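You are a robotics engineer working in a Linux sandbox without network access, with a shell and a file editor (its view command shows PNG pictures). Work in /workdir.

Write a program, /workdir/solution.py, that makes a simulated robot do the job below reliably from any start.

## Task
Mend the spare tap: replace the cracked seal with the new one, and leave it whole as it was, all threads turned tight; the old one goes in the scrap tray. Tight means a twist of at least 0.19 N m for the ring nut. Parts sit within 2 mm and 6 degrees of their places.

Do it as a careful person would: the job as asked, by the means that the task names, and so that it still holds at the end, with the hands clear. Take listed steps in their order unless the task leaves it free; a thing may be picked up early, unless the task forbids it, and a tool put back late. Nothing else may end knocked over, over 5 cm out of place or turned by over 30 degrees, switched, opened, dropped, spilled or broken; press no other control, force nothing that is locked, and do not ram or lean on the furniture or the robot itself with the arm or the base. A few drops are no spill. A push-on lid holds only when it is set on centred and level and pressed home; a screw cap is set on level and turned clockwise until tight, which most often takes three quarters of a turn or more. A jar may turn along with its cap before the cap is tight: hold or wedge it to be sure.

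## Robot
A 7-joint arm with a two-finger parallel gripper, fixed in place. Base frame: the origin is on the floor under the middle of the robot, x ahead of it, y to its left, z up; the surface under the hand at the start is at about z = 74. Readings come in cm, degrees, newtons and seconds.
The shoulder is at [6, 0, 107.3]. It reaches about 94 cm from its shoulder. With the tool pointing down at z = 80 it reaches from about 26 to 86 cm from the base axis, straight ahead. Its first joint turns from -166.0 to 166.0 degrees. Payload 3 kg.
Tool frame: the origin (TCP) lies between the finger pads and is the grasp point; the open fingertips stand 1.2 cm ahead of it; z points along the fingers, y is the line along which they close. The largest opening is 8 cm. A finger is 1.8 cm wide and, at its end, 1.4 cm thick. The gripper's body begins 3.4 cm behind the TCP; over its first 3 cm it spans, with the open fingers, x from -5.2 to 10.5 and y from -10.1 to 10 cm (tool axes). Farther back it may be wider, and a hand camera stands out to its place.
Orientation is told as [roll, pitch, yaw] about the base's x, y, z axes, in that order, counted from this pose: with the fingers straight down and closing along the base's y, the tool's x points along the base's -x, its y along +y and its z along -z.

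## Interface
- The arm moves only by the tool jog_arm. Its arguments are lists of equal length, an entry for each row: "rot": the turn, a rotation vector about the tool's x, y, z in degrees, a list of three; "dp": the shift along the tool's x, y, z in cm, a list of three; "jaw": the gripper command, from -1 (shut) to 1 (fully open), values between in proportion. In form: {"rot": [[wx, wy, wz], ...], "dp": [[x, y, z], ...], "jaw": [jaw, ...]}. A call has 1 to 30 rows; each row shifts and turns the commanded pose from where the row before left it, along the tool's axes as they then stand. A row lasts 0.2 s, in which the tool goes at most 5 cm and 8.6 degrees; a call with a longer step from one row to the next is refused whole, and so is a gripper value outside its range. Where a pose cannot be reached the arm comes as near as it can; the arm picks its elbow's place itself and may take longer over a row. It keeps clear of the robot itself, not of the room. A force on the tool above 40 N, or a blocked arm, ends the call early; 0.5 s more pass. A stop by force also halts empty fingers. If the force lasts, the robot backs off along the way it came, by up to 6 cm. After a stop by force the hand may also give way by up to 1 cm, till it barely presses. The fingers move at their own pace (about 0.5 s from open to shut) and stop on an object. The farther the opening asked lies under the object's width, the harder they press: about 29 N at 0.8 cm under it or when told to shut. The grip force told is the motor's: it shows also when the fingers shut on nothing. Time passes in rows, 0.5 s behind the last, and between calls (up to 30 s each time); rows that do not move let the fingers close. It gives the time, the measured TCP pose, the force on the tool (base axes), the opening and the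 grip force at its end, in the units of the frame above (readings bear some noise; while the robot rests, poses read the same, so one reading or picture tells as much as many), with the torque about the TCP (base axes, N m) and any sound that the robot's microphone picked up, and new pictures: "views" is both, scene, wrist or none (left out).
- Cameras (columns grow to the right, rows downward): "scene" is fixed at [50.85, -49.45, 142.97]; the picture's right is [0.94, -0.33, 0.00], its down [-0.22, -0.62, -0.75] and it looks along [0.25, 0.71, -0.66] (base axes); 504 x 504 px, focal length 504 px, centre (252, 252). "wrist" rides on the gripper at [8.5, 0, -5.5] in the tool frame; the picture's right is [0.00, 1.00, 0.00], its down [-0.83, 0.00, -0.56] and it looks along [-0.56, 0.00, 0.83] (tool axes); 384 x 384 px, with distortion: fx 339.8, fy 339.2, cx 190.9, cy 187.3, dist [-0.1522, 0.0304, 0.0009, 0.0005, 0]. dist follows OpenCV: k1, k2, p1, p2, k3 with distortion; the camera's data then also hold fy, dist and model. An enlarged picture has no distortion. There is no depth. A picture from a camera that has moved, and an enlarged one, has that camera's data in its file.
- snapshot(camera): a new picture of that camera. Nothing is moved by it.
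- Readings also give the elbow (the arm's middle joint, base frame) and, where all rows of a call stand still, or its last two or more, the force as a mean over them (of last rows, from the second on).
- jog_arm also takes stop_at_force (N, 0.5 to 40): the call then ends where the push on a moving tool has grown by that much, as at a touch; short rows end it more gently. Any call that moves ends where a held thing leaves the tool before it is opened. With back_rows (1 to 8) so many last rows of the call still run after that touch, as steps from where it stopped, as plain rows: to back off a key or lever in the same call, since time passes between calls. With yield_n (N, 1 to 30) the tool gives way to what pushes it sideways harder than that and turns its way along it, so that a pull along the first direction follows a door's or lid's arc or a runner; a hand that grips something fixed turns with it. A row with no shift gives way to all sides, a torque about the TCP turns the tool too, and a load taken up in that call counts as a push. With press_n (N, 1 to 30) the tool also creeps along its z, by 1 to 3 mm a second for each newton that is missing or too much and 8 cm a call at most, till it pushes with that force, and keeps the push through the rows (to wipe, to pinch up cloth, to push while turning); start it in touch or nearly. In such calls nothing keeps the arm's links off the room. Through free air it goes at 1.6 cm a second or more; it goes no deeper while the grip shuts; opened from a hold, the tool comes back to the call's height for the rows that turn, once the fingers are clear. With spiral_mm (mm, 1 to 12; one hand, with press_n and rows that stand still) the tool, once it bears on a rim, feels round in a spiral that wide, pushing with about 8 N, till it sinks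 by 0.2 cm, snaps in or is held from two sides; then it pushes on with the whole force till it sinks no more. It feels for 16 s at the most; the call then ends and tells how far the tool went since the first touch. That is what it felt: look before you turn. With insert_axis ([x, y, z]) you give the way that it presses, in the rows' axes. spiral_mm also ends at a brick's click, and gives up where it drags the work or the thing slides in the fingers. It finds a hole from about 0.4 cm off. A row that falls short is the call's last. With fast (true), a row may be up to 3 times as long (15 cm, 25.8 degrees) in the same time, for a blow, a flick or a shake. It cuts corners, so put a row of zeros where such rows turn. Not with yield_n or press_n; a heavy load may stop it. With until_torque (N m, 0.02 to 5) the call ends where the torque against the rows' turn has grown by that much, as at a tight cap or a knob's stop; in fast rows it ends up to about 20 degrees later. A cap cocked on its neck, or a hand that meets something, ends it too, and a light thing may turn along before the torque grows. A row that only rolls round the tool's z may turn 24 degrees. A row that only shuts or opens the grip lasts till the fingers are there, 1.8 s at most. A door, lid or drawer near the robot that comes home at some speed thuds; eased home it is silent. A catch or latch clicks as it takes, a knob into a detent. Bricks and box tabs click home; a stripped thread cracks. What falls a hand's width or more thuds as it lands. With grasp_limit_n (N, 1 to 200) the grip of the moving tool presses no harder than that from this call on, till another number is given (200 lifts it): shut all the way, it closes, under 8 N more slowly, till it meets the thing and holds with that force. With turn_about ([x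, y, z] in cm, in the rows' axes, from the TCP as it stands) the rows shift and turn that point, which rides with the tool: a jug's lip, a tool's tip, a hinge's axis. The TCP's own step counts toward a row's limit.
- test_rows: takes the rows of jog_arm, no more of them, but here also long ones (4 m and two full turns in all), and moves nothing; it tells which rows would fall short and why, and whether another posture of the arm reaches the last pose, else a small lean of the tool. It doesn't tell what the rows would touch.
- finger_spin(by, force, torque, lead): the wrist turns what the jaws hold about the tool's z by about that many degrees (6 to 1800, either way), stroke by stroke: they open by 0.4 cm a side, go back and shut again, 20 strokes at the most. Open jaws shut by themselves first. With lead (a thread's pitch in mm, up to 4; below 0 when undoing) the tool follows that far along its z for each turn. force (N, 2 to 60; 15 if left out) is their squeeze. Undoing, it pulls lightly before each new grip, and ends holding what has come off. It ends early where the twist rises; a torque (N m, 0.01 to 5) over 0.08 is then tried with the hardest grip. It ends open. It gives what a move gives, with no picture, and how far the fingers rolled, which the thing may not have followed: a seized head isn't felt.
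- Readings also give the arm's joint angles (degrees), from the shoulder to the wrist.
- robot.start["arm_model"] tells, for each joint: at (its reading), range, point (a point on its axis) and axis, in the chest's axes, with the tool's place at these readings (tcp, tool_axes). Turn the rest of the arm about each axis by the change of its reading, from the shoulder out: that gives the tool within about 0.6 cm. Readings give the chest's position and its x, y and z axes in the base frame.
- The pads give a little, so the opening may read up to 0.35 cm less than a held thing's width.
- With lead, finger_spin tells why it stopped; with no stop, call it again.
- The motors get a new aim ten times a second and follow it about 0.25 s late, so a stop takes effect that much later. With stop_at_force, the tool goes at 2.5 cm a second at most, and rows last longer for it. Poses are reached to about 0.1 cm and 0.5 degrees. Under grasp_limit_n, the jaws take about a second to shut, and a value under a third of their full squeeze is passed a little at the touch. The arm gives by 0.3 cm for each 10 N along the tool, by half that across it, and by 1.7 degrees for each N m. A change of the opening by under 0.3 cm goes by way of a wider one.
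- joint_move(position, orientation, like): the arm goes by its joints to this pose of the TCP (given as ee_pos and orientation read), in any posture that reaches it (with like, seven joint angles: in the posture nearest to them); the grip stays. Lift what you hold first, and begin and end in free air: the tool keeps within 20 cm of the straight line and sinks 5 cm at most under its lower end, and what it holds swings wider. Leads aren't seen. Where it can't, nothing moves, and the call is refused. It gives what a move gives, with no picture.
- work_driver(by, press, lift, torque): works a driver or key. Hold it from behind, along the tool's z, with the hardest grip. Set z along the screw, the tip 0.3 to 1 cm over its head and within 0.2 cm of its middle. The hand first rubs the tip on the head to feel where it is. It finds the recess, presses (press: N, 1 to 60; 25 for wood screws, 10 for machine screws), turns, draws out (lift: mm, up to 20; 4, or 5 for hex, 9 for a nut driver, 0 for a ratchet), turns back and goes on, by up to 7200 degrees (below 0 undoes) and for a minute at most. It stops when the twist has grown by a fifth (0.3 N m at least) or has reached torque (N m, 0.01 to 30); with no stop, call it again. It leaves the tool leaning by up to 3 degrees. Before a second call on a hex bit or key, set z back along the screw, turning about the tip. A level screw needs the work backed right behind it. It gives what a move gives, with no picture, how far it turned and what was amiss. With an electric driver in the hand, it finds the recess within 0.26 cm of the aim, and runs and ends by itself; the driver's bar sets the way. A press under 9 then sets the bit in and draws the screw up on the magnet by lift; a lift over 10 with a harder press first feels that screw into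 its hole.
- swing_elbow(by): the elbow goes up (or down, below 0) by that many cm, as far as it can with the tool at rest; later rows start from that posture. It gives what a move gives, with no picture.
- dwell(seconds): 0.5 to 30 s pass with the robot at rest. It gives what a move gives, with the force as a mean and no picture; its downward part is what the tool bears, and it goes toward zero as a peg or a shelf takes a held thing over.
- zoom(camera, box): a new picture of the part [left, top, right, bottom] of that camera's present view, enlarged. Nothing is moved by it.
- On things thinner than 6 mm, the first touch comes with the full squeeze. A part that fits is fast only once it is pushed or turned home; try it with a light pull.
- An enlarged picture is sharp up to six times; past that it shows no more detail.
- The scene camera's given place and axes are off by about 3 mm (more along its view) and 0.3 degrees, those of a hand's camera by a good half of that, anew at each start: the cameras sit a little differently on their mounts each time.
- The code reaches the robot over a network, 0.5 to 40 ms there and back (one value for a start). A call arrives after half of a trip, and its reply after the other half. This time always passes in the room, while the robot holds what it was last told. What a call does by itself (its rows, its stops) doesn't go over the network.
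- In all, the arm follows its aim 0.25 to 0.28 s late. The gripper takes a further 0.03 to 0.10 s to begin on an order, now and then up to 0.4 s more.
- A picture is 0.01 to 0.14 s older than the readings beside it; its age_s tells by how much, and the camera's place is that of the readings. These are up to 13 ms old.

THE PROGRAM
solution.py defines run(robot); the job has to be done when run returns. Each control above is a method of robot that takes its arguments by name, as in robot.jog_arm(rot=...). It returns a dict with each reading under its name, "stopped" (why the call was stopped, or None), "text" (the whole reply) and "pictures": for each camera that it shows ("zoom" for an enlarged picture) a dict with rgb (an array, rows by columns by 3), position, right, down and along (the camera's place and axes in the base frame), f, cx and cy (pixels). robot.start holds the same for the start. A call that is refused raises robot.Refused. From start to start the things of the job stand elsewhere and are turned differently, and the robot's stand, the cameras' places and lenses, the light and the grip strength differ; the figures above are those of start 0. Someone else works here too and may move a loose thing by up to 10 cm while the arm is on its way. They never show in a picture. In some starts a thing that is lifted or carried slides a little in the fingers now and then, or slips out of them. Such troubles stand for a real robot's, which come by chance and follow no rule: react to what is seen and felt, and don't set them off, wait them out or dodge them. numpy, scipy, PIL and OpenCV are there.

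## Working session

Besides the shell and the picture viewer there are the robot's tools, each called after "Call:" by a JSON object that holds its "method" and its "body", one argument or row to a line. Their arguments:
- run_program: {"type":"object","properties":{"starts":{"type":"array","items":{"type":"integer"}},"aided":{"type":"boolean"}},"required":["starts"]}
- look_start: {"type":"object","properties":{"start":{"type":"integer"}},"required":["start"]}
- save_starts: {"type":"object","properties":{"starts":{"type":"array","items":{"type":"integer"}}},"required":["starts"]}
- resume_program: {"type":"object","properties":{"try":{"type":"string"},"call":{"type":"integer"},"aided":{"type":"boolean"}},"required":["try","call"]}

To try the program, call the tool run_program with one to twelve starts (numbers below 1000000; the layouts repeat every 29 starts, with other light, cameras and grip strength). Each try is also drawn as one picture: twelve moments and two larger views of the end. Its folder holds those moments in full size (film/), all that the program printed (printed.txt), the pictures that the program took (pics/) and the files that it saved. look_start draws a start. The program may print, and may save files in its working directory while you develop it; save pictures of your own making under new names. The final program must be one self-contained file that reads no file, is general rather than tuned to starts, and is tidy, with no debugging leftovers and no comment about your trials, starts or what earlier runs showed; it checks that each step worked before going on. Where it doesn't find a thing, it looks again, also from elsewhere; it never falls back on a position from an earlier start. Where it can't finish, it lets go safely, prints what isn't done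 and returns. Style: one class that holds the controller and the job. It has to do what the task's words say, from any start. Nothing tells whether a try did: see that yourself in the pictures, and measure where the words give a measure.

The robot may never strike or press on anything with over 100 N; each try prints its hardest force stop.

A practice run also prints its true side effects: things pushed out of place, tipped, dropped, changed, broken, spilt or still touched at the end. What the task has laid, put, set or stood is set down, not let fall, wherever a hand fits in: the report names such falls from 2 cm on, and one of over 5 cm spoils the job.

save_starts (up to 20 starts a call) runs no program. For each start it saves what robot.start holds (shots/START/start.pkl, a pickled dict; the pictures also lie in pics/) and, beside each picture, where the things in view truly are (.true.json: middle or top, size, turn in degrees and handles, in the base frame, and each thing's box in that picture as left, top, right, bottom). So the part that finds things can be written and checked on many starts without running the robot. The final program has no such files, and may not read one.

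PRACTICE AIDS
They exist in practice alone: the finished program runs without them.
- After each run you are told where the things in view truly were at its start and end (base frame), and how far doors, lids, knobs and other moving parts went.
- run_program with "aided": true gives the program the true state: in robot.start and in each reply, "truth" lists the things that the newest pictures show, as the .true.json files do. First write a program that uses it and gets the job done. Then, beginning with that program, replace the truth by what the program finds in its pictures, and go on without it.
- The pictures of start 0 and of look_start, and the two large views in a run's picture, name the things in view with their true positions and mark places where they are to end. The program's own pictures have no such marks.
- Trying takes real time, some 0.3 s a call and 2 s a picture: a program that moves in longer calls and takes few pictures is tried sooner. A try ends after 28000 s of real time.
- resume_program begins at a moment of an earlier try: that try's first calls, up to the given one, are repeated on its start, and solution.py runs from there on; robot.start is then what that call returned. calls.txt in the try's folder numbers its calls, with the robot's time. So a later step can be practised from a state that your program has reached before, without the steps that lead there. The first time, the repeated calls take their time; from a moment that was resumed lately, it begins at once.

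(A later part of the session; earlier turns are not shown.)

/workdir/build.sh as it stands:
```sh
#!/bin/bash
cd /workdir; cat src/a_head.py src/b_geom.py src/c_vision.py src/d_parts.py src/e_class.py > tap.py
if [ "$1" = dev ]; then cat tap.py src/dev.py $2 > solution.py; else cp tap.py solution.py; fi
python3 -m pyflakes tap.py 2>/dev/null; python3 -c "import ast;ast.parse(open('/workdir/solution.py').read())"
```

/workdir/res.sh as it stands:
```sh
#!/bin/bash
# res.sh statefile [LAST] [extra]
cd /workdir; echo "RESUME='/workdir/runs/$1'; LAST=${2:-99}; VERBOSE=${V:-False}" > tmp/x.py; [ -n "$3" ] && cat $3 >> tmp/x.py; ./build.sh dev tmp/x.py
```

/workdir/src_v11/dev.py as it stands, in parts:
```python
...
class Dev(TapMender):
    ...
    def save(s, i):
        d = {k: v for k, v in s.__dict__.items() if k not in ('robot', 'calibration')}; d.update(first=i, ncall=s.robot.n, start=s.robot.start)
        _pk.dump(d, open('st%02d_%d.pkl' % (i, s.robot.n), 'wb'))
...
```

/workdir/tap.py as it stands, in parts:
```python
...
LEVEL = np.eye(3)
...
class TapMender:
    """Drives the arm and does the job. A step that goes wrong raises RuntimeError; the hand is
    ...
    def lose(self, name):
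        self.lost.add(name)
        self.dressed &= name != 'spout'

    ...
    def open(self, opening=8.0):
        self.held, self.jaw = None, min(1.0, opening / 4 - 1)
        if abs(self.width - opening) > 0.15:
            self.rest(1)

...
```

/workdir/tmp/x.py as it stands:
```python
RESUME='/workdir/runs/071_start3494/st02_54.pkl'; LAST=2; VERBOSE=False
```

Call:
{"method": "run_program", "body": {
  "starts": [5000,5001,5002,5003,5004,5005,5006,5007,5008,5009,5010,5011]
}}

```text
start 5000: the program ran to its end; ended at 570 s after 372 calls; force stops 0; side effects: none; picture: runs/073_start5000/film.png
truly, at the start (base frame, cm): tap body middle [70.2, 22.4, 82.2], turned -51.0 degrees; new seal middle [51.5, -0.4, 74.5], turned -95.0 degrees; tap spout middle [65.4, 18.5, 82.7], turned -51.0 degrees; glide ring middle [70.2, 22.4, 85.0], turned -51.0 degrees; cover ring middle [70.2, 22.4, 87.9], turned -51.0 degrees; tap lever middle [68.0, 20.7, 90.0], turned -51.0 degrees; ring nut middle [70.2, 22.4, 86.4], turned -51.0 degrees; cracked seal middle [70.2, 22.4, 79.0], turned -51.0 degrees; scrap top [70.2, -4.2, 74.4], turned -36.0 degrees
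truly, at the end (base frame, cm): tap body middle [70.2, 22.4, 82.2], turned -51.0 degrees; new seal middle [70.3, 22.4, 79.0], turned -74.0 degrees; tap spout middle [65.3, 18.7, 82.7], turned -53.0 degrees; glide ring middle [70.3, 22.4, 85.0], turned -53.0 degrees; cover ring middle [70.3, 22.4, 87.9], turned -51.0 degrees; tap lever middle [68.0, 20.7, 90.0], turned -51.0 degrees; ring nut middle [70.2, 22.4, 86.4], turned 172.0 degrees; cracked seal middle [69.9, -3.7, 74.9], turned -59.0 degrees; scrap top [70.2, -4.2, 74.4], turned -36.0 degrees; scrap tray middle [70.2, -4.2, 75.2], turned -36.0 degrees; leaflet middle [95.8, 8.7, 87.3], turned -83.0 degrees
The tap is whole again with its new seal, and the old seal lies in the tray.

start 5001: the program ran to its end; ended at 789 s after 516 calls; force stops 0; side effects: none; picture: runs/073_start5001/film.png
truly, at the start (base frame, cm): tap body middle [71.4, 12.5, 82.2], turned -97.0 degrees; new seal middle [50.0, -1.2, 74.5], turned -116.0 degrees; tap spout middle [65.3, 13.2, 82.7], turned -97.0 degrees; glide ring middle [71.4, 12.5, 85.0], turned -97.0 degrees; cover ring middle [71.4, 12.5, 87.9], turned -97.0 degrees; tap lever middle [68.7, 12.8, 90.0], turned -97.0 degrees; ring nut middle [71.4, 12.5, 86.4], turned -97.0 degrees; cracked seal middle [71.4, 12.5, 79.0], turned -97.0 degrees; scrap top [68.2, -9.2, 74.4], turned -118.0 degrees
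truly, at the end (base frame, cm): tap body middle [71.4, 12.5, 82.2], turned -97.0 degrees; new seal middle [71.4, 12.5, 79.0], turned -104.0 degrees; tap spout middle [65.3, 13.3, 82.7], turned -97.0 degrees; glide ring middle [71.5, 12.6, 85.0], turned -97.0 degrees; cover ring middle [71.4, 12.5, 87.9], turned -97.0 degrees; tap lever middle [68.7, 12.9, 90.0], turned -97.0 degrees; ring nut middle [71.4, 12.5, 86.4], turned -101.0 degrees; cracked seal middle [67.7, -8.4, 74.9], turned -104.0 degrees; scrap top [68.2, -9.2, 74.4], turned -118.0 degrees; scrap tray middle [68.2, -9.2, 75.2], turned -118.0 degrees; leaflet middle [95.8, 4.6, 87.3], turned -100.0 degrees
Trying to take off the lever: the lever left the fingers
The tap is whole again with its new seal, and the old seal lies in the tray.

start 5002: the program ran to its end; ended at 597 s after 399 calls; force stops 0; side effects: none; picture: runs/073_start5002/film.png
truly, at the start (base frame, cm): tap body middle [59.8, 30.8, 82.2], turned -48.0 degrees; new seal middle [49.1, 10.1, 74.5], turned 102.0 degrees; tap spout middle [55.1, 26.7, 82.7], turned -48.0 degrees; glide ring middle [59.7, 30.8, 85.0], turned -48.0 degrees; cover ring middle [59.8, 30.8, 87.9], turned -48.0 degrees; tap lever middle [57.7, 28.9, 90.0], turned -48.0 degrees; ring nut middle [59.8, 30.8, 86.4], turned -48.0 degrees; cracked seal middle [59.7, 30.8, 79.0], turned -48.0 degrees; scrap top [62.5, 1.7, 74.4], turned -72.0 degrees; scrap tray middle [62.5, 1.7, 75.2], turned -72.0 degrees; soap bottle middle [55.0, -29.0, 79.4], turned -90.0 degrees
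truly, at the end (base frame, cm): tap body middle [59.7, 30.8, 82.2], turned -48.0 degrees; new seal middle [59.8, 30.8, 79.0], turned 13.0 degrees; tap spout middle [55.1, 26.8, 82.7], turned -49.0 degrees; glide ring middle [59.8, 30.8, 85.0], turned -48.0 degrees; cover ring middle [59.8, 30.9, 87.9], turned -48.0 degrees; tap lever middle [57.7, 29.0, 90.0], turned -48.0 degrees; ring nut middle [59.7, 30.8, 86.4], turned -99.0 degrees; cracked seal middle [62.0, 2.2, 74.9], turned -36.0 degrees; scrap top [62.5, 1.8, 74.4], turned -72.0 degrees; scrap tray middle [62.5, 1.8, 75.2], turned -72.0 degrees; leaflet middle [82.7, 7.5, 87.3], turned -93.0 degrees
The tap is whole again with its new seal, and the old seal lies in the tray.

start 5003: the program ran to its end; ended at 653 s after 433 calls; force stops 0; side effects: none; picture: runs/073_start5003/film.png
truly, at the start (base frame, cm): tap body middle [56.5, 54.7, 82.2], turned -56.0 degrees; new seal middle [52.5, 30.8, 74.5], turned 140.0 degrees; tap spout middle [51.4, 51.2, 82.7], turned -56.0 degrees; glide ring middle [56.4, 54.6, 85.0], turned -56.0 degrees; cover ring middle [56.5, 54.7, 87.9], turned -56.0 degrees; tap lever middle [54.2, 53.1, 90.0], turned -56.0 degrees; ring nut middle [56.5, 54.7, 86.4], turned -56.0 degrees; cracked seal middle [56.5, 54.7, 79.0], turned -56.0 degrees; scrap top [64.7, 36.2, 74.4], turned -89.0 degrees
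truly, at the end (base frame, cm): tap body middle [56.5, 54.7, 82.2], turned -56.0 degrees; new seal middle [56.5, 54.6, 79.0], turned 171.0 degrees; tap spout middle [51.4, 51.3, 82.7], turned -57.0 degrees; glide ring middle [56.6, 54.6, 85.0], turned -57.0 degrees; cover ring middle [56.5, 54.6, 87.9], turned -56.0 degrees; tap lever middle [54.2, 53.1, 90.0], turned -56.0 degrees; ring nut middle [56.5, 54.7, 86.4], turned -33.0 degrees; cracked seal middle [64.3, 36.4, 74.9], turned -70.0 degrees; scrap top [64.8, 36.2, 74.4], turned -89.0 degrees; scrap tray middle [64.8, 36.2, 75.2], turned -89.0 degrees
Trying to take off the cover: the cover left the fingers
Trying to put the old seal in the tray: the old seal left the fingers
The tap is whole again with its new seal, and the old seal lies in the tray.

start 5004: the program ran to its end; ended at 650 s after 438 calls; force stops 0; side effects: none; picture: runs/073_start5004/film.png
truly, at the start (base frame, cm): tap body middle [62.5, 17.0, 82.2], turned -140.0 degrees; new seal middle [56.8, 1.8, 74.5], turned 100.0 degrees; tap spout middle [58.5, 21.8, 82.7], turned -140.0 degrees; glide ring middle [62.4, 17.1, 85.0], turned -140.0 degrees; cover ring middle [62.5, 17.0, 87.9], turned -140.0 degrees; tap lever middle [60.7, 19.2, 90.0], turned -140.0 degrees; ring nut middle [62.5, 17.0, 86.4], turned -140.0 degrees; cracked seal middle [62.5, 17.0, 79.0], turned -140.0 degrees; scrap top [67.8, -9.9, 74.4], turned -90.0 degrees; soap bottle middle [60.0, -29.0, 79.4], turned -90.0 degrees; pump collar middle [51.0, -32.0, 75.4], turned -90.0 degrees; scrap tray middle [67.8, -9.9, 75.2], turned -90.0 degrees; sponge fin middle [67.2, -40.5, 79.9], turned -90.0 degrees; pump head middle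 [51.1, -41.5, 75.1], turned -90.0 degrees; pump spring middle [68.0, -35.3, 76.7], turned -90.0 degrees
truly, at the end (base frame, cm): tap body middle [62.5, 17.0, 82.2], turned -140.0 degrees; new seal middle [62.5, 17.0, 79.0], turned -81.0 degrees; tap spout middle [58.6, 21.8, 82.7], turned -142.0 degrees; glide ring middle [62.5, 16.9, 85.0], turned -143.0 degrees; cover ring middle [62.5, 16.9, 87.9], turned -141.0 degrees; tap lever middle [60.7, 19.2, 90.0], turned -141.0 degrees; ring nut middle [62.5, 17.0, 86.4], turned 95.0 degrees; cracked seal middle [67.4, -9.3, 74.9], turned -152.0 degrees; scrap top [67.8, -9.9, 74.4], turned -90.0 degrees; leaflet middle [93.0, 18.6, 87.3], turned -106.0 degrees; scrap tray middle [67.8, -9.9, 75.2], turned -90.0 degrees
Trying to fit the new seal: the fingers shut to 0.0 cm instead of on the new seal
The tap is whole again with its new seal, and the old seal lies in the tray.

start 5005: the program ran to its end; ended at 1399 s after 834 calls; force stops 0; side effects: none; picture: runs/073_start5005/film.png
truly, at the start (base frame, cm): tap body middle [76.2, 13.5, 82.2], turned -76.0 degrees; new seal middle [54.6, 12.1, 74.5], turned 113.0 degrees; tap spout middle [70.2, 12.0, 82.7], turned -76.0 degrees; glide ring middle [76.1, 13.5, 85.0], turned -76.0 degrees; cover ring middle [76.2, 13.5, 87.9], turned -76.0 degrees; tap lever middle [73.5, 12.8, 90.0], turned -76.0 degrees; ring nut middle [76.2, 13.5, 86.4], turned -76.0 degrees; cracked seal middle [76.2, 13.5, 79.0], turned -76.0 degrees; scrap top [70.8, -8.0, 74.4], turned -74.0 degrees
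truly, at the end (base frame, cm): tap body middle [76.2, 13.5, 82.2], turned -75.0 degrees; new seal middle [76.2, 13.5, 79.0], turned 127.0 degrees; tap spout middle [70.2, 12.1, 82.7], turned -77.0 degrees; glide ring middle [76.2, 13.5, 85.0], turned -79.0 degrees; cover ring middle [76.1, 13.5, 87.9], turned -75.0 degrees; tap lever middle [73.5, 12.8, 90.0], turned -75.0 degrees; ring nut middle [76.2, 13.5, 86.4], turned -77.0 degrees; cracked seal middle [70.2, -7.4, 74.9], turned -92.0 degrees; scrap top [70.8, -8.0, 74.4], turned -74.0 degrees; scrap tray middle [70.8, -8.0, 75.2], turned -74.0 degrees; leaflet middle [100.0, 14.6, 87.3], turned -94.0 degrees
Trying to put back the nut: the nut left the fingers
Trying to put back the lever: the lever left the fingers
Trying to put back the lever: the lever could not be picked up
Trying to put back the lever: the lever could not be picked up
Trying to put back the lever: the lever could not be picked up
Trying to put back the lever: the lever could not be picked up
The tap is whole again with its new seal, and the old seal lies in the tray.

start 5006: the program ran to its end; ended at 615 s after 409 calls; force stops 0; side effects: none; picture: runs/073_start5006/film.png
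truly, at the start (base frame, cm): tap body middle [68.8, 23.8, 82.2], turned -146.0 degrees; new seal middle [62.0, 9.3, 74.5], turned -102.0 degrees; tap spout middle [65.3, 28.9, 82.7], turned -146.0 degrees; glide ring middle [68.8, 23.8, 85.0], turned -146.0 degrees; cover ring middle [68.8, 23.8, 87.9], turned -146.0 degrees; tap lever middle [67.2, 26.1, 90.0], turned -146.0 degrees; ring nut middle [68.8, 23.8, 86.4], turned -146.0 degrees; cracked seal middle [68.8, 23.8, 79.0], turned -146.0 degrees; scrap top [77.6, 3.9, 74.4], turned -102.0 degrees
truly, at the end (base frame, cm): tap body middle [68.8, 23.8, 82.2], turned -146.0 degrees; new seal middle [68.7, 23.7, 79.0], turned 168.0 degrees; tap spout middle [65.5, 28.9, 82.7], turned -148.0 degrees; glide ring middle [68.8, 23.7, 85.0], turned -151.0 degrees; cover ring middle [68.8, 23.7, 87.9], turned -146.0 degrees; tap lever middle [67.2, 26.1, 90.0], turned -146.0 degrees; ring nut middle [68.8, 23.8, 86.4], turned -125.0 degrees; cracked seal middle [77.1, 4.5, 74.9], turned -146.0 degrees; scrap top [77.7, 3.9, 74.4], turned -102.0 degrees; scrap tray middle [77.7, 3.9, 75.2], turned -102.0 degrees
The tap is whole again with its new seal, and the old seal lies in the tray.

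start 5007: the program ran to its end; ended at 590 s after 397 calls; force stops 0; side effects: none; picture: runs/073_start5007/film.png
truly, at the start (base frame, cm): tap body middle [72.3, 11.5, 82.2], turned -101.0 degrees; new seal middle [57.8, -0.7, 74.5], turned -98.0 degrees; tap spout middle [66.2, 12.7, 82.7], turned -101.0 degrees; glide ring middle [72.3, 11.5, 85.0], turned -101.0 degrees; cover ring middle [72.3, 11.5, 87.9], turned -101.0 degrees; tap lever middle [69.6, 12.1, 90.0], turned -101.0 degrees; ring nut middle [72.3, 11.5, 86.4], turned -101.0 degrees; cracked seal middle [72.3, 11.5, 79.0], turned -101.0 degrees; scrap top [54.6, 11.6, 74.4], turned 173.0 degrees; pump collar middle [51.0, -32.0, 75.4], turned -90.0 degrees; soap bottle middle [60.0, -29.0, 79.4], turned -90.0 degrees
truly, at the end (base frame, cm): tap body middle [72.3, 11.5, 82.2], turned -101.0 degrees; new seal middle [72.3, 11.5, 79.0], turned 140.0 degrees; tap spout middle [66.3, 12.8, 82.7], turned -102.0 degrees; glide ring middle [72.4, 11.5, 85.0], turned -103.0 degrees; cover ring middle [72.3, 11.6, 87.9], turned -102.0 degrees; tap lever middle [69.6, 12.1, 90.0], turned -101.0 degrees; ring nut middle [72.3, 11.5, 86.4], turned -174.0 degrees; cracked seal middle [54.0, 12.1, 74.9], turned -83.0 degrees; scrap top [54.7, 11.6, 74.4], turned 173.0 degrees; scrap tray middle [54.7, 11.6, 75.2], turned 173.0 degrees; leaflet middle [96.4, 7.3, 87.3], turned -90.0 degrees
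The tap is whole again with its new seal, and the old seal lies in the tray.

start 5008: the program ran to its end; ended at 605 s after 399 calls; force stops 0; side effects: none; picture: runs/073_start5008/film.png
truly, at the start (base frame, cm): tap body middle [65.6, 18.9, 82.2], turned -86.0 degrees; new seal middle [59.5, -15.7, 74.5], turned -16.0 degrees; tap spout middle [59.4, 18.5, 82.7], turned -86.0 degrees; glide ring middle [65.5, 18.9, 85.0], turned -86.0 degrees; cover ring middle [65.6, 18.9, 87.9], turned -86.0 degrees; tap lever middle [62.8, 18.7, 90.0], turned -86.0 degrees; ring nut middle [65.6, 18.9, 86.4], turned -86.0 degrees; cracked seal middle [65.6, 18.9, 79.0], turned -86.0 degrees; scrap top [66.3, -2.0, 74.4], turned 83.0 degrees; soap bottle middle [55.0, -29.0, 79.4], turned -90.0 degrees; pump collar middle [46.0, -32.0, 75.4], turned -90.0 degrees; scrap tray middle [66.3, -2.0, 75.2], turned 83.0 degrees; pump spring middle [63.0, -35.3, 76.7], turned -90.0 degrees; sponge fin middle [62.2, -40.5, 79.9], turned -90.0 degrees; pump barrel middle [69.0, -40.5, 81.4], turned -90.0 degrees; pump piston middle [69.0, -35.3, 77.5], turned -90.0 degrees
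truly, at the end (base frame, cm): tap body middle [65.6, 18.8, 82.2], turned -86.0 degrees; new seal middle [65.7, 18.8, 79.0], turned 14.0 degrees; tap spout middle [59.5, 18.5, 82.7], turned -87.0 degrees; glide ring middle [65.7, 18.8, 85.0], turned -89.0 degrees; cover ring middle [65.7, 18.9, 87.9], turned -86.0 degrees; tap lever middle [62.8, 18.7, 90.0], turned -86.0 degrees; ring nut middle [65.6, 18.8, 86.4], turned 117.0 degrees; cracked seal middle [66.1, -1.5, 74.9], turned -93.0 degrees; scrap top [66.4, -2.1, 74.4], turned 83.0 degrees; scrap tray middle [66.4, -2.1, 75.2], turned 83.0 degrees; leaflet middle [94.7, 16.5, 87.3], turned -88.0 degrees
The tap is whole again with its new seal, and the old seal lies in the tray.

start 5009: the program ran to its end; ended at 696 s after 488 calls; force stops 0; side effects: none; picture: runs/073_start5009/film.png
truly, at the start (base frame, cm): tap body middle [77.6, -2.5, 82.2], turned -89.0 degrees; new seal middle [65.7, 7.3, 74.5], turned 8.0 degrees; tap spout middle [71.4, -2.6, 82.7], turned -89.0 degrees; glide ring middle [77.6, -2.5, 85.0], turned -89.0 degrees; cover ring middle [77.6, -2.5, 87.9], turned -89.0 degrees; tap lever middle [74.9, -2.5, 90.0], turned -89.0 degrees; ring nut middle [77.6, -2.5, 86.4], turned -89.0 degrees; cracked seal middle [77.6, -2.5, 79.0], turned -89.0 degrees; scrap top [63.1, -27.4, 74.4], turned 135.0 degrees; scrap tray middle [63.1, -27.4, 75.2], turned 135.0 degrees; pump collar middle [56.0, -47.0, 75.4], turned -90.0 degrees; soap bottle middle [65.0, -44.0, 79.4], turned -90.0 degrees
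truly, at the end (base frame, cm): tap body middle [77.6, -2.5, 82.2], turned -89.0 degrees; new seal middle [77.7, -2.5, 79.0], turned -15.0 degrees; tap spout middle [71.5, -2.4, 82.7], turned -91.0 degrees; glide ring middle [77.7, -2.5, 85.0], turned -91.0 degrees; cover ring middle [77.7, -2.5, 87.9], turned -87.0 degrees; tap lever middle [74.9, -2.6, 90.0], turned -89.0 degrees; ring nut middle [77.6, -2.5, 86.4], turned -175.0 degrees; cracked seal middle [63.1, -26.8, 74.9], turned -98.0 degrees; scrap top [63.1, -27.4, 74.4], turned 135.0 degrees; leaflet middle [97.5, 2.2, 87.3], turned -94.0 degrees; scrap tray middle [63.1, -27.4, 75.2], turned 135.0 degrees
Trying to take off the lever: the lever left the fingers
Trying to put back the cover: the cover left the fingers
Trying to put back the lever: the fingers shut to 0.0 cm instead of on the lever
The tap is whole again with its new seal, and the old seal lies in the tray.

start 5010: the program ran to its end; ended at 714 s after 484 calls; force stops 0; side effects: none; picture: runs/073_start5010/film.png
truly, at the start (base frame, cm): tap body middle [69.6, 19.4, 82.2], turned -89.0 degrees; new seal middle [57.7, -12.9, 74.5], turned -78.0 degrees; tap spout middle [63.4, 19.3, 82.7], turned -89.0 degrees; glide ring middle [69.5, 19.4, 85.0], turned -89.0 degrees; cover ring middle [69.6, 19.4, 87.9], turned -89.0 degrees; tap lever middle [66.8, 19.3, 90.0], turned -89.0 degrees; ring nut middle [69.6, 19.4, 86.4], turned -89.0 degrees; cracked seal middle [69.6, 19.4, 79.0], turned -89.0 degrees; scrap top [67.6, -0.7, 74.4], turned -5.0 degrees
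truly, at the end (base frame, cm): tap body middle [69.5, 19.3, 82.2], turned -90.0 degrees; new seal middle [69.6, 19.3, 79.0], turned -56.0 degrees; tap spout middle [63.4, 19.2, 82.7], turned -90.0 degrees; glide ring middle [69.6, 19.2, 85.0], turned -90.0 degrees; cover ring middle [69.5, 19.3, 87.9], turned -88.0 degrees; tap lever middle [66.7, 19.3, 90.0], turned -90.0 degrees; ring nut middle [69.5, 19.3, 86.4], turned -106.0 degrees; cracked seal middle [67.3, -0.4, 74.9], turned -93.0 degrees; scrap top [67.7, -0.8, 74.4], turned -5.0 degrees; scrap tray middle [67.7, -0.8, 75.2], turned -5.0 degrees; leaflet middle [94.6, 14.4, 87.3], turned -88.0 degrees
Trying to take off the nut: the nut left the fingers
Trying to put the old seal in the tray: the old seal left the fingers
The tap is whole again with its new seal, and the old seal lies in the tray.

start 5011: the program ran to its end; ended at 647 s after 452 calls; force stops 0; side effects: none; picture: runs/073_start5011/film.png
truly, at the start (base frame, cm): tap body middle [38.8, 57.0, 82.2], turned -63.0 degrees; new seal middle [56.6, 32.9, 74.5], turned 91.0 degrees; tap spout middle [33.3, 54.1, 82.7], turned -63.0 degrees; glide ring middle [38.7, 57.0, 85.0], turned -63.0 degrees; cover ring middle [38.8, 57.0, 87.9], turned -63.0 degrees; tap lever middle [36.3, 55.7, 90.0], turned -63.0 degrees; ring nut middle [38.8, 57.0, 86.4], turned -63.0 degrees; cracked seal middle [38.8, 57.0, 79.0], turned -63.0 degrees; scrap top [60.2, 51.1, 74.4], turned -62.0 degrees
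truly, at the end (base frame, cm): tap body middle [38.8, 57.0, 82.2], turned -63.0 degrees; new seal middle [38.8, 57.0, 79.0], turned 101.0 degrees; tap spout middle [33.3, 54.2, 82.7], turned -64.0 degrees; glide ring middle [38.9, 57.0, 85.0], turned -65.0 degrees; cover ring middle [38.8, 57.0, 87.9], turned -62.0 degrees; tap lever middle [36.3, 55.7, 90.0], turned -63.0 degrees; ring nut middle [38.8, 57.0, 86.4], turned -158.0 degrees; cracked seal middle [59.5, 50.8, 74.9], turned -46.0 degrees; scrap top [60.3, 51.1, 74.4], turned -62.0 degrees; scrap tray middle [60.3, 51.1, 75.2], turned -62.0 degrees
Trying to put back the nut: the nut left the fingers
The tap is whole again with its new seal, and the old seal lies in the tray.
```

View /workdir/runs/073_start5005/film.png

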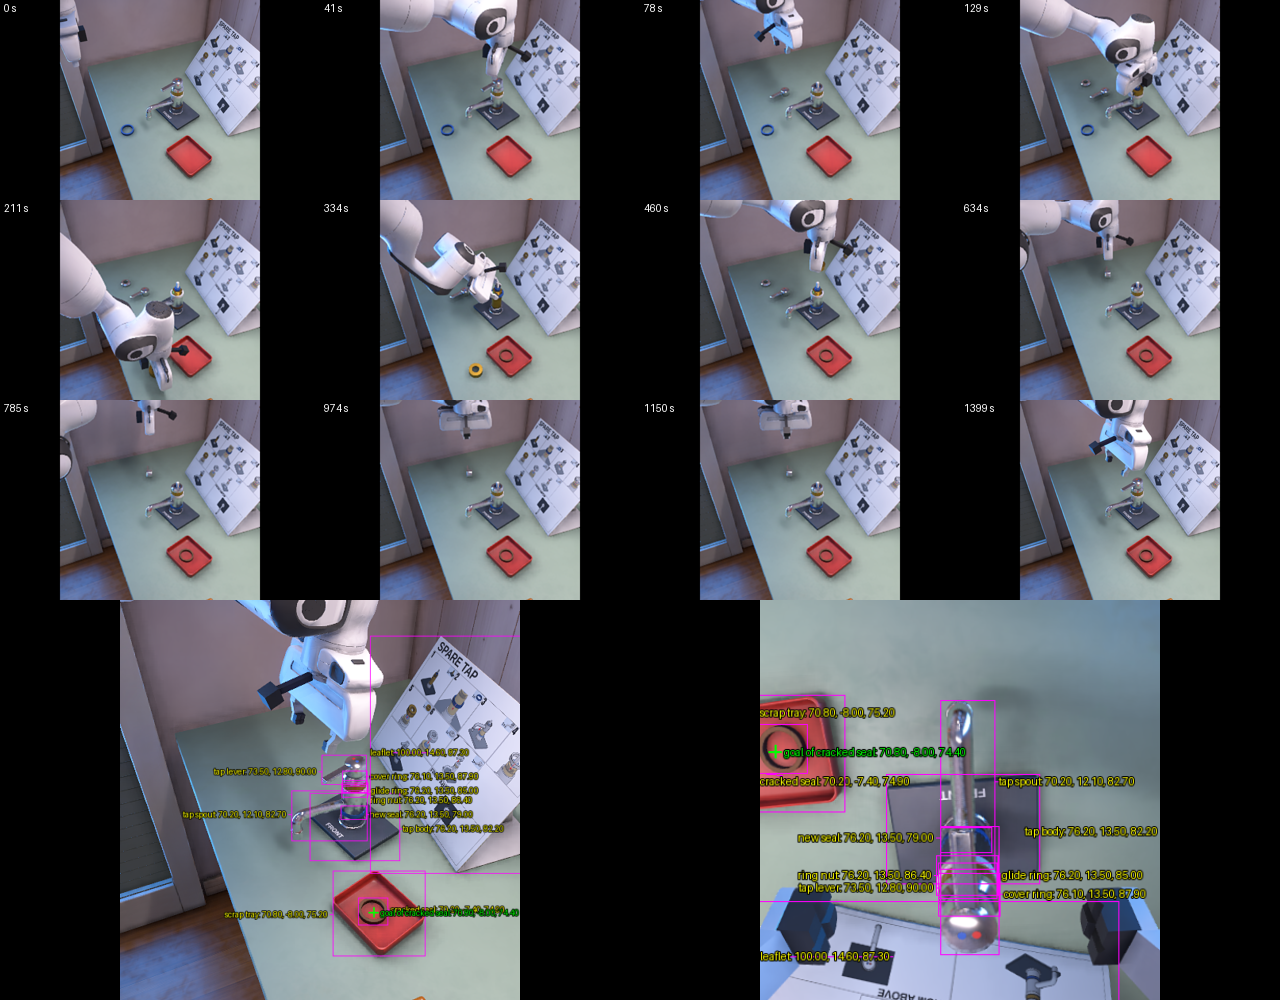

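```bash
cd /workdir; cat runs/073_start5005/printed.txt; awk '$2>640' runs/073_start5005/calls.txt | head -150 | awk '{printf "%s:%s:%s ", $1,$2,substr($4,1,4)}'; ls runs/073_start5005/pics | grep png | tr '\n' ' ' | tail -c 2500
```

```text
Trying to put back the nut: the nut left the fingers
Trying to put back the lever: the lever left the fingers
Trying to put back the lever: the lever could not be picked up
Trying to put back the lever: the lever could not be picked up
Trying to put back the lever: the lever could not be picked up
Trying to put back the lever: the lever could not be picked up
The tap is whole again with its new seal, and the old seal lies in the tray.
425:643.3:jog_ 426:644.8:jog_ 427:646.4:jog_ 428:647.3:jog_ 429:648.2:jog_ 430:651.3:join 431:652.5:jog_ 432:652.5:snap 433:654.1:join 434:655.2:jog_ 435:655.2:zoom 436:658.2:join 437:659.5:jog_ 438:659.5:zoom 439:665.3:join 440:667.1:jog_ 441:673.5:jog_ 442:676.0:jog_ 443:677.5:jog_ 444:679.1:jog_ 445:680.0:jog_ 446:680.9:jog_ 447:684.1:join 448:685.2:jog_ 449:685.2:snap 450:686.8:join 451:688.0:jog_ 452:688.0:zoom 453:690.9:join 454:692.0:jog_ 455:692.0:zoom 456:699.4:join 457:701.1:jog_ 458:707.5:jog_ 459:710.3:jog_ 460:711.8:jog_ 461:713.6:jog_ 462:714.7:jog_ 463:715.4:jog_ 464:716.3:jog_ 465:719.5:join 466:720.6:jog_ 467:720.6:snap 468:723.0:join 469:724.9:jog_ 470:724.9:zoom 471:727.8:join 472:728.9:jog_ 473:728.9:zoom 474:736.0:jog_ 475:737.5:jog_ 476:744.0:jog_ 477:745.9:jog_ 478:747.5:jog_ 479:749.1:jog_ 480:749.9:jog_ 481:750.7:jog_ 482:754.0:join 483:755.1:jog_ 484:755.1:snap 485:757.4:join 486:759.3:jog_ 487:759.3:zoom 488:762.3:join 489:763.4:jog_ 490:763.4:zoom 491:771.1:jog_ 492:772.6:jog_ 493:779.0:jog_ 494:780.3:jog_ 495:781.8:jog_ 496:783.6:jog_ 497:785.4:jog_ 498:788.6:join 499:789.7:jog_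 500:789.7:snap 501:791.4:join 502:792.5:jog_ 503:792.5:zoom 504:794.8:join 505:795.9:jog_ 506:795.9:zoom 507:801.0:jog_ 508:803.1:join 509:805.0:jog_ 510:805.0:snap 511:805.0:zoom 512:806.7:jog_ 513:807.5:jog_ 514:812.3:jog_ 515:813.8:jog_ 516:820.2:jog_ 517:821.7:jog_ 518:823.3:jog_ 519:824.8:jog_ 520:825.5:jog_ 521:826.2:jog_ 522:827.8:jog_ 523:830.9:join 524:832.1:jog_ 525:832.1:snap 526:833.8:join 527:834.9:jog_ 528:834.9:zoom 529:837.0:join 530:838.2:jog_ 531:838.2:zoom 532:847.5:jog_ 533:849.0:jog_ 534:855.2:jog_ 535:856.3:jog_ 536:857.8:jog_ 537:859.4:jog_ 538:860.1:jog_ 539:863.0:jog_ 540:866.2:join 541:867.3:jog_ 542:867.3:snap 543:869.2:join 544:870.3:jog_ 545:870.3:zoom 546:872.7:join 547:873.8:jog_ 548:873.8:zoom 549:882.0:jog_ 550:883.5:jog_ 551:889.8:jog_ 552:891.3:jog_ 553:892.9:jog_ 554:894.3:jog_ 555:895.2:jog_ 556:896.5:jog_ 557:899.7:join 558:900.8:jog_ 559:900.8:snap 560:902.4:join 561:903.5:jog_ 562:903.5:zoom 563:905.8:join 564:906.9:jog_ 565:906.9:zoom 566:916.1:jog_ 567:917.6:jog_ 568:924.0:jog_ 569:925.1:jog_ 570:926.6:jog_ 571:928.4:jog_ 572:929.1:jog_ 573:930.1:jog_ 574:931.0:jog_ 000_scene.png 000_wrist.png 001_wrist.png 002_scene.png 003_wrist.png 006_wrist.png 010_wrist.png 013_wrist.png 014_scene.png 017_zoom.png 018_wrist.png 021_zoom.png 024_zoom.png 026_zoom.png 029_zoom.png 031_zoom.png 034_zoom.png 036_zoom.png 039_zoom.png 040_wrist.png 045_wrist.png 046_zoom.png 063_wrist.png 069_zoom.png 074_wrist.png 075_zoom.png 090_zoom.png 096_zoom.png 101_wrist.png 102_zoom.png 157_zoom.png 163_zoom.png 167_wrist.png 168_zoom.png 169_wrist.png 185_wrist.png 191_zoom.png 195_wrist.png 196_zoom.png 197_zoom.png 217_wrist.png 218_zoom.png 224_zoom.png 229_wrist.png 230_zoom.png 235_zoom.png 244_zoom.png 271_wrist.png 272_zoom.png 273_zoom.png 278_zoom.png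 287_wrist.png 306_wrist.png 307_zoom.png 308_wrist.png 314_zoom.png 327_wrist.png 328_zoom.png 332_wrist.png 336_zoom.png 339_zoom.png 343_zoom.png 352_zoom.png 405_wrist.png 406_zoom.png 410_zoom.png 419_zoom.png 436_wrist.png 437_zoom.png 442_zoom.png 456_wrist.png 457_zoom.png 461_wrist.png 464_zoom.png 467_zoom.png 480_wrist.png 483_zoom.png 486_zoom.png 498_wrist.png 501_zoom.png 504_zoom.png 517_wrist.png 520_zoom.png 523_zoom.png 535_wrist.png 538_zoom.png 541_zoom.png 552_wrist.png 555_zoom.png 558_zoom.png 562_wrist.png 563_zoom.png 578_wrist.png 581_zoom.png 584_zoom.png 595_wrist.png 598_zoom.png 602_zoom.png 613_wrist.png 616_zoom.png 619_zoom.png 632_wrist.png 635_zoom.png 638_zoom.png 649_wrist.png 652_zoom.png 656_zoom.png 660_wrist.png 661_zoom.png 673_wrist.png 676_zoom.png 679_zoom.png 691_wrist.png 694_zoom.png 697_zoom.png 710_wrist.png 713_zoom.png 716_zoom.png 729_wrist.png 732_zoom.png 735_zoom.png 748_wrist.png 751_zoom.png 755_zoom.png 759_wrist.png 760_zoom.png 774_wrist.png 777_zoom.png 780_zoom.png 792_wrist.png 795_zoom.png 798_zoom.png 811_wrist.png 814_zoom.png 817_zoom.png 836_wrist.png 839_zoom.png 842_zoom.png 853_wrist.png 856_zoom.png 859_zoom.png 863_wrist.png 864_zoom.png 869_zoom.png 878_wrist.png 890_wrist.png 891_zoom.png 895_wrist.png 
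```

```bash
cd /workdir; python3 - <<'E'
from PIL import Image, ImageDraw
import glob
fs=[f for f in sorted(glob.glob('runs/073_start5005/pics/*_zoom.png')) if int(f.split('/')[-1][:3])>=457]
fs=fs[:14]+fs[-12:-2]
W=Image.new('RGB',(6*256,4*256))
for i,f in enumerate(fs):
    im=Image.open(f).convert('RGB').resize((256,256)); ImageDraw.Draw(im).text((3,3),f.split('/')[-1],fill='yellow'); W.paste(im,(i%6*256,i//6*256))
W.save('tmp/m.png')
E
sed -n 1,135p src/d_parts.py
```

```text
# ---------------------------------------------------------------- the things of the job

# Heights over the table.
PLATE_TOP, STEM_TOP, DOTS_TOP = 1.2, 16.4, 17.62
LEVER_TOP, DOT_RADIUS, DOT_GAP = 2.78, 0.28, 1.0
PITCH = 0.15                                    # of the nut's thread
LEVER_SAG = 3.2                                 # how far its handle's weight tips it on the stem
STROKE = (-75, 165)                             # the hand's turns from the arm's bearing that bound a stroke
NUDGES = [(0, 0), (0.08, 0), (-0.08, 0), (0, 0.08), (0, -0.08), (0.17, 0), (-0.17, 0), (0, 0.17), (0, -0.17)]
TIGHT = 0.19                                    # N m
STIFFNESS = 67                                  # of the arm across the tool, N / cm

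PLATE = rectangle(12, 16, PLATE_TOP - 0.1, 25)
STEM = rectangle(0.885, 0.885, STEM_TOP - 0.05, 10)
CORE = np.concatenate([STEM, circle(1.085, 13.92), circle(1.655, 12.82)])
TRAY = rectangle(12.5, 10.5, 2.3, 20)
RING = np.concatenate([circle(2.55, 0.94), circle(1.99, 0.91), circle(2.55, 0.055, 1), circle(2.0, 0.06, -1)])
DOT = circle(DOT_RADIUS, 0, 0, 24)
DOTS = np.concatenate([circle(DOT_RADIUS, LEVER_TOP, 0, 24, (0, side * DOT_GAP / 2)) for side in (-1, 1)])
LEVER = np.concatenate([segment((2.8, side * y, z), (7, side * y, z), 8) for side in (-1, 1) for y, z in ((0.8, 2.02), (0.59, 2.37))]
                       + [segment((x, -0.5, z), (x, 0.5, z), 10) for x, z in ((7.51, 2.09), (7.3, 2.37))]
                       + [circle(1.92, 2.32, 0, 24), DOTS])
PIPE = np.concatenate([segment((3.5, y, 2.8), (12, y, 4.8), 12) for y in (-0.85, -0.6, 0.6, 0.85)])

# Edges of the parts that hold however they lie, and the attitudes in which they come to rest.
SHAPES = {
    'lever': np.concatenate([drum(1.92, 2.34), faced(rectangle(0.95, 0.95, 0, 4), -UP), faced(DOTS[::3], UP),
                             segment((7.4, -0.5, 2), (7.4, 0.5, 2), 6)]
                            + [segment((2.2, 0.68 * y, 2 + 0.36 * z), (7.2, 0.68 * y, 2 + 0.36 * z), 12, (0, 0.7 * y, 0.7 * z))
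                               for y in (-1, 1) for z in (-1, 1)]),
    'cover': np.concatenate([drum(2.35, 0.885), circle(1.895, 1.4, face=1), bore(1.15, 1.4)]),
    'nut': np.concatenate([drum(2.31, 1.69), circle(1.225, 1.69, face=1), circle(1.93, 0, face=-1), circle(1.225, 1.3, face=-1)]),
    'spout': np.concatenate([drum(2.45, 5), bore(2.02, 5), rod((2.8, 0, 2.65), (12.3, 0, 5.05), 0.72, 32),
                             rod((13.7, 0, 4), (13.7, 0, 0.2), 0.85, 10), circle(0.95, 0.1, 1, 16, (13.7, 0), -1)]),
    'glide ring': RING, 'old seal': RING, 'new seal': RING,
}
RESTS = {'lever': [(0, 0), (180, 0), (90, 9), (-90, 9)], 'spout': [(0, 0), (90, 6), (-90, 6)],
         'cover': [(0, 0), (180, 0), (90, 0)], 'nut': [(0, 0), (180, 0), (90, 0)]}

# How a part that lies upside down is turned over: the height of the point that is gripped, that point in
# the tool frame, and how far the hand leans, first back and then ahead.
TURNING = {'lever': (1.2, (0, 0, 0.3), 30, 75), 'cover': (0.45, (0.3, 0, 0.65), 33, 58), 'nut': (0.85, (0.3, 0, 0.65), 33, 58)}

# Places by which a part can be pinched however it lies: the middle, the opening, and by how
# many degrees the fingers may be turned from square to its handle or pipe.
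HOLDS = {'lever': [((5, 0, 2), 3.2, 10), ((0, 0, 1.3), 6.3, 50), ((5, 0, 2), 6, 50)],
         'spout': [((5.5, 0, 3.4), 3.5, 10), ((9, 0, 4.2), 3.5, 10), ((0, 0, 4.1), 7, 50), ((6.5, 0, 3.6), 6.5, 50)]}

GREY = (-0.8, -0.4), (0.5, 0.04)

# seat: height of the underside on the tap; entry: where it first fits closely on the way down;
# grasp: the TCP in the part's frame; width, squeeze: opening and force of the grip;
# edges: its outline on the table or tap, and held: as the hand camera sees it in the fingers;
# face: radius and height of the top; colour: bounds on that top's warmth and greenness;
# boxes: (from x, to x, half width, top) for the room map.
PARTS = {
    'lever': dict(seat=14.8, entry=16.1, grasp=(0, 0, 1.6), width=3.95, squeeze=25, held=LEVER,
                  edges=np.concatenate([circle(1.93, 2.34), circle(1.97, 0, 1)]), face=(1.4, 2.6), colour=GREY,
                  boxes=[(-2, 2, 2, 2.8), (0, 7.6, 0.8, 2.5)]),
    'cover': dict(seat=13.2, entry=14.0, grasp=(0, 0, 1.4), width=4.65, squeeze=20,
                  edges=np.concatenate([circle(1.895, 1.4), circle(1.15, 1.4), circle(2.35, 0.885, 1), circle(2.35, 0, 1)]),
                  face=(1.5, 1.4), colour=GREY, boxes=[(-2.4, 2.4, 2.4, 1.4)]),
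    'nut': dict(seat=11.5, entry=12.8, grasp=(0, 0, 1.85), width=4.65, squeeze=25,
                edges=np.concatenate([circle(2.305, 1.68), circle(1.225, 1.69), circle(2.32, 0.01, 1)]),
                face=(1.8, 1.7), colour=((-0.4, 0.17), (4, 1)), boxes=[(-2.4, 2.4, 2.4, 1.7)]),
    'spout': dict(seat=5.5, entry=12.8, grasp=(5, 0, 3.8), width=1.87, squeeze=200,
                  edges=shifted(RING, 5 * UP), held=np.concatenate([shifted(RING, 5 * UP), circle(2.02, 0.05, 0, 60)]),
                  face=(2.3, 6), colour=GREY, boxes=[(-2.6, 2.6, 2.6, 6), (0, 15, 1.2, 6.6)]),
    'glide ring': dict(grasp=(0, 0, 1.4), width=5.05, squeeze=12,
                       edges=RING, face=(2.3, 1), colour=GREY, boxes=[(-2.6, 2.6, 2.6, 1)]),
    'old seal': dict(seat=4.5, entry=12.8, grasp=(-0.21, 0, 1.68), width=5.05, squeeze=12,
                     edges=RING, face=(2.3, 1), colour=((0.1, -0.4), (1.6, 0.05)), boxes=[(-2.6, 2.6, 2.6, 1)]),
    'new seal': dict(seat=4.5, entry=12.8, grasp=(-0.21, 0, 1.68), width=5.05, squeeze=10,
                     edges=RING, face=(2.3, 1), colour=((-4, -0.4), (-0.55, 0.06)), boxes=[(-2.6, 2.6, 2.6, 1)]),
}
BOXES = dict({name: part['boxes'] for name, part in PARTS.items()},
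             body=[(-6, 6, 8, PLATE_TOP), (-2.6, 2.6, 2.6, STEM_TOP)], tray=[(-6.6, 6.6, 5.6, 2.5)])

# Views of the lever's dots that tie the camera to the tool: the hand's turn from the arm's
# bearing, its lean outward and sideways, and the dots' place in the tool frame.
CALIBRATION_VIEWS = [(0, 10, 0, (-5, 0, 15)), (-50, 0, 0, (-7, 0, 6.5)), (-15, 25, 0, (5.5, 0, 8)),
                     (25, 5, 20, (1, 5, 7.5)), (65, 5, -20, (1, -5, 7.5)), (105, 25, 0, (-3, 0, 7)),
                     (150, 0, 0, (5.5, 0, 7)), (130, 0, 0, (0, 0, 5.5))]


def find_dots(view, top, reach):
    """The places of the lever's red and blue dot, lying level within reach of top; or None."""
    reds, blues = [], []
    for pose in search_outline([view], DOT, (top, LEVEL), LEVEL, (reach, reach, 0, 0, 0, 0), (0.06,) * 6, 14):
        r, g, b = np.median(tint(view, pose[0] + 0.6 * DOT[:, 0]), axis=1)
        for spots, strength in ((reds, r - (g + b) / 2), (blues, b - (r + g) / 2)):
            if strength > 0.15:
                (centre, _), share = fit_outline([view], DOT, pose, LEVEL, (0.05, 0.05, 0, 0, 0, 0))
                if share > 0.6:
                    spots.append((share + min(strength, 0.6), centre))
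    pairs = [(a + b, red, blue) for a, red in reds for b, blue in blues if abs(np.linalg.norm(red - blue) - DOT_GAP) < 0.15]
    return np.array(max(pairs, key=lambda pair: pair[0])[1:]) if pairs else None


def right_colour(name, view, points):
    """The share of the points at which the picture has the colour of a part's top."""
    r, g, b = tint(view, points)
    low, high = PARTS[name]['colour']
    colours = np.c_[r - b, g - (r + b) / 2]
    return np.mean(np.all((colours > low) & (colours < high), axis=1))


def size_of(name):
    return np.ptp(SHAPES[name][:, 0, 0])


def best_match(name, views, starts, reach, least):
    """The pose of a part, if it is seen, from some guesses at its attitude and the place of its
    middle. reach is how far that may be off, across and up. It is taken to lie askew only if it must be."""
    shape, size = SHAPES[name], size_of(name)
    middle, step = (shape[:, 0].min(axis=0) + shape[:, 0].max(axis=0)) / 2 * (reach[1] == 0), 0.2 + size / 45
    pictures, fits = views + [silhouette(view) for view in views], []
    for place, axes in starts:
        edges = shifted(shape, -middle)
        pose = place - min(edges[:, 0] @ axes[2]) * UP, axes
        edges = edges[(edges[:, 2] @ axes[2] > 0.05) | ~edges[:, 2].any(axis=1)]
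        spin = (size > 6 or abs(axes[2, 2]) < 0.5) * 150 * step / size
        pose = search_outline(pictures if reach[1] else pictures[::len(views)], edges[::3], pose, LEVEL,
                              (reach[0], reach[0], reach[1], 0, 0, spin and 180), (step, step, step, 0, 0, spin))[0]
        fits.append((*polish(pictures, edges, pose, (step, step, reach[1] and step, 0, 0, spin)), edges, spin))
    for _, level, edges, spin in fits[:] if max(fit[0] for fit in fits) < least + 0.08 else ():
        score, pose = polish(pictures, edges, level, (step, step, 0.5, 45 / size, 45 / size, spin))
        if abs(lean_of(pose[1]) - lean_of(level[1])) < 35 and pose[0][2] > level[0][2] - PLATE_TOP:
            fits.append((score - 0.05, pose))
    score, (place, axes) = max(fits, key=lambda fit: fit[0])[:2]
    pose = place - axes @ middle, axes
    colour = max(right_colour(name, view, face_of(name, pose)) for view in views)      # one view may be all glare
    if score > least and (size > 6 or abs(axes[2, 2]) < 0.5 or colour > 0.4):
        return pose
```

View /workdir/tmp/m.png

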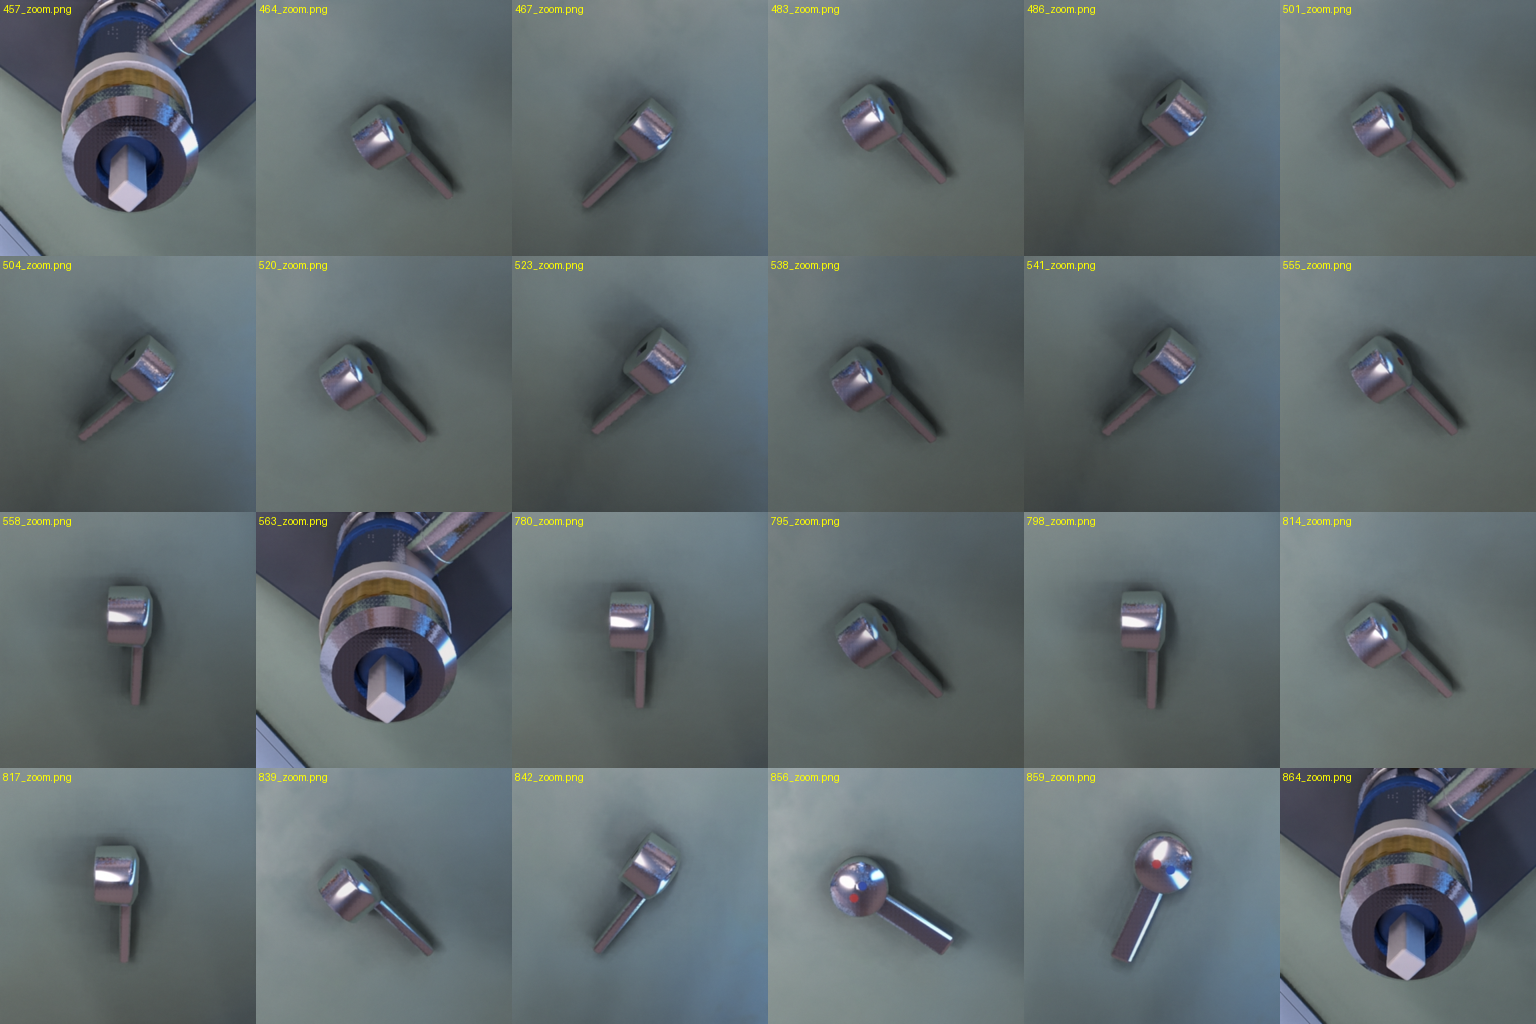

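```bash
cd /workdir; awk '$2>590 && $2<650' runs/073_start5005/calls.txt | awk '{printf "%s:%s:%s ", $1,$2,substr($4,1,4)}'; ./build.sh dev
```

```text
388:591.3:join 389:592.4:jog_ 390:592.4:snap 391:592.5:zoom 392:593.6:jog_ 393:594.3:jog_ 394:596.4:join 395:598.5:jog_ 396:598.5:zoom 397:599.7:jog_ 398:600.4:jog_ 399:602.8:jog_ 400:603.5:jog_ 401:604.2:jog_ 402:605.7:jog_ 403:609.0:jog_ 404:609.9:jog_ 405:610.6:jog_ 406:611.4:jog_ 407:613.4:join 408:614.5:jog_ 409:614.5:snap 410:614.6:zoom 411:615.4:jog_ 412:616.8:join 413:617.9:jog_ 414:617.9:snap 415:619.6:join 416:620.7:jog_ 417:620.7:zoom 418:623.3:join 419:624.4:jog_ 420:624.4:zoom 421:630.0:jog_ 422:632.0:join 423:633.7:jog_ 424:640.0:jog_ 425:643.3:jog_ 426:644.8:jog_ 427:646.4:jog_ 428:647.3:jog_ 429:648.2:jog_ 
```

Call:
{"method": "run_program", "body": {
  "starts": [5005],
  "aided": true
}}

```text
start 5005: the program ran to its end; ended at 599 s after 399 calls; force stops 0; side effects: none; picture: runs/074_start5005/film.png
truly, at the start (base frame, cm): tap body middle [76.2, 13.5, 82.2], turned -76.0 degrees; new seal middle [54.6, 12.1, 74.5], turned 113.0 degrees; tap spout middle [70.2, 12.0, 82.7], turned -76.0 degrees; glide ring middle [76.1, 13.5, 85.0], turned -76.0 degrees; cover ring middle [76.2, 13.5, 87.9], turned -76.0 degrees; tap lever middle [73.5, 12.8, 90.0], turned -76.0 degrees; ring nut middle [76.2, 13.5, 86.4], turned -76.0 degrees; cracked seal middle [76.2, 13.5, 79.0], turned -76.0 degrees; scrap top [70.8, -8.0, 74.4], turned -74.0 degrees
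truly, at the end (base frame, cm): tap body middle [76.1, 13.5, 82.2], turned -75.0 degrees; new seal middle [76.1, 13.6, 79.0], turned 128.0 degrees; tap spout middle [70.2, 12.0, 82.7], turned -76.0 degrees; glide ring middle [76.2, 13.5, 85.0], turned -77.0 degrees; cover ring middle [76.2, 13.5, 87.9], turned -75.0 degrees; tap lever middle [73.5, 12.8, 90.0], turned -75.0 degrees; ring nut middle [76.1, 13.5, 86.4], turned -91.0 degrees; cracked seal middle [70.2, -7.3, 74.9], turned -90.0 degrees; scrap top [70.8, -8.0, 74.4], turned -74.0 degrees; scrap tray middle [70.8, -8.0, 75.2], turned -74.0 degrees; leaflet middle [100.0, 14.6, 87.3], turned -94.0 degrees
The tap is whole again with its new seal, and the old seal lies in the tray.
```

```bash
cd /workdir; ls runs/074_start5005/st1*; cat > tmp/p1.py <<'E'
def PATCH(s):
    s.lose('lever'); s.poses['lever'] = (np.array([72., 32, s.table]), LEVEL); s.jaw = s.width / 4 - 1
_line = TapMender.line
def line(s, p, R, step, *a, **k):
    p0 = s.p; r = _line(s, p, R, step, *a, **k)
    if 'press_n' in k or k.get('stop_at_force') == 2:
        L('LINE', k, p0, '->', p, 'got', s.p, s.reply['contact_force'], _Q(s), s.reply['text'][:330].replace('\n', ' | '))
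    if 'press_n' in k:
        _S['t'] = _S.get('t', 0) + 1
        if _S['t'] >= 3: raise SystemExit
    return r
Dev.line = line
E
./res.sh $(cd runs; ls 074_start5005/st11_*) 11 tmp/p1.py
```

```text
runs/074_start5005/st10_333.pkl
runs/074_start5005/st11_365.pkl
runs/074_start5005/st12_394.pkl
runs/074_start5005/st12_399.pkl
runs/074_start5005/st13_399.pkl
```

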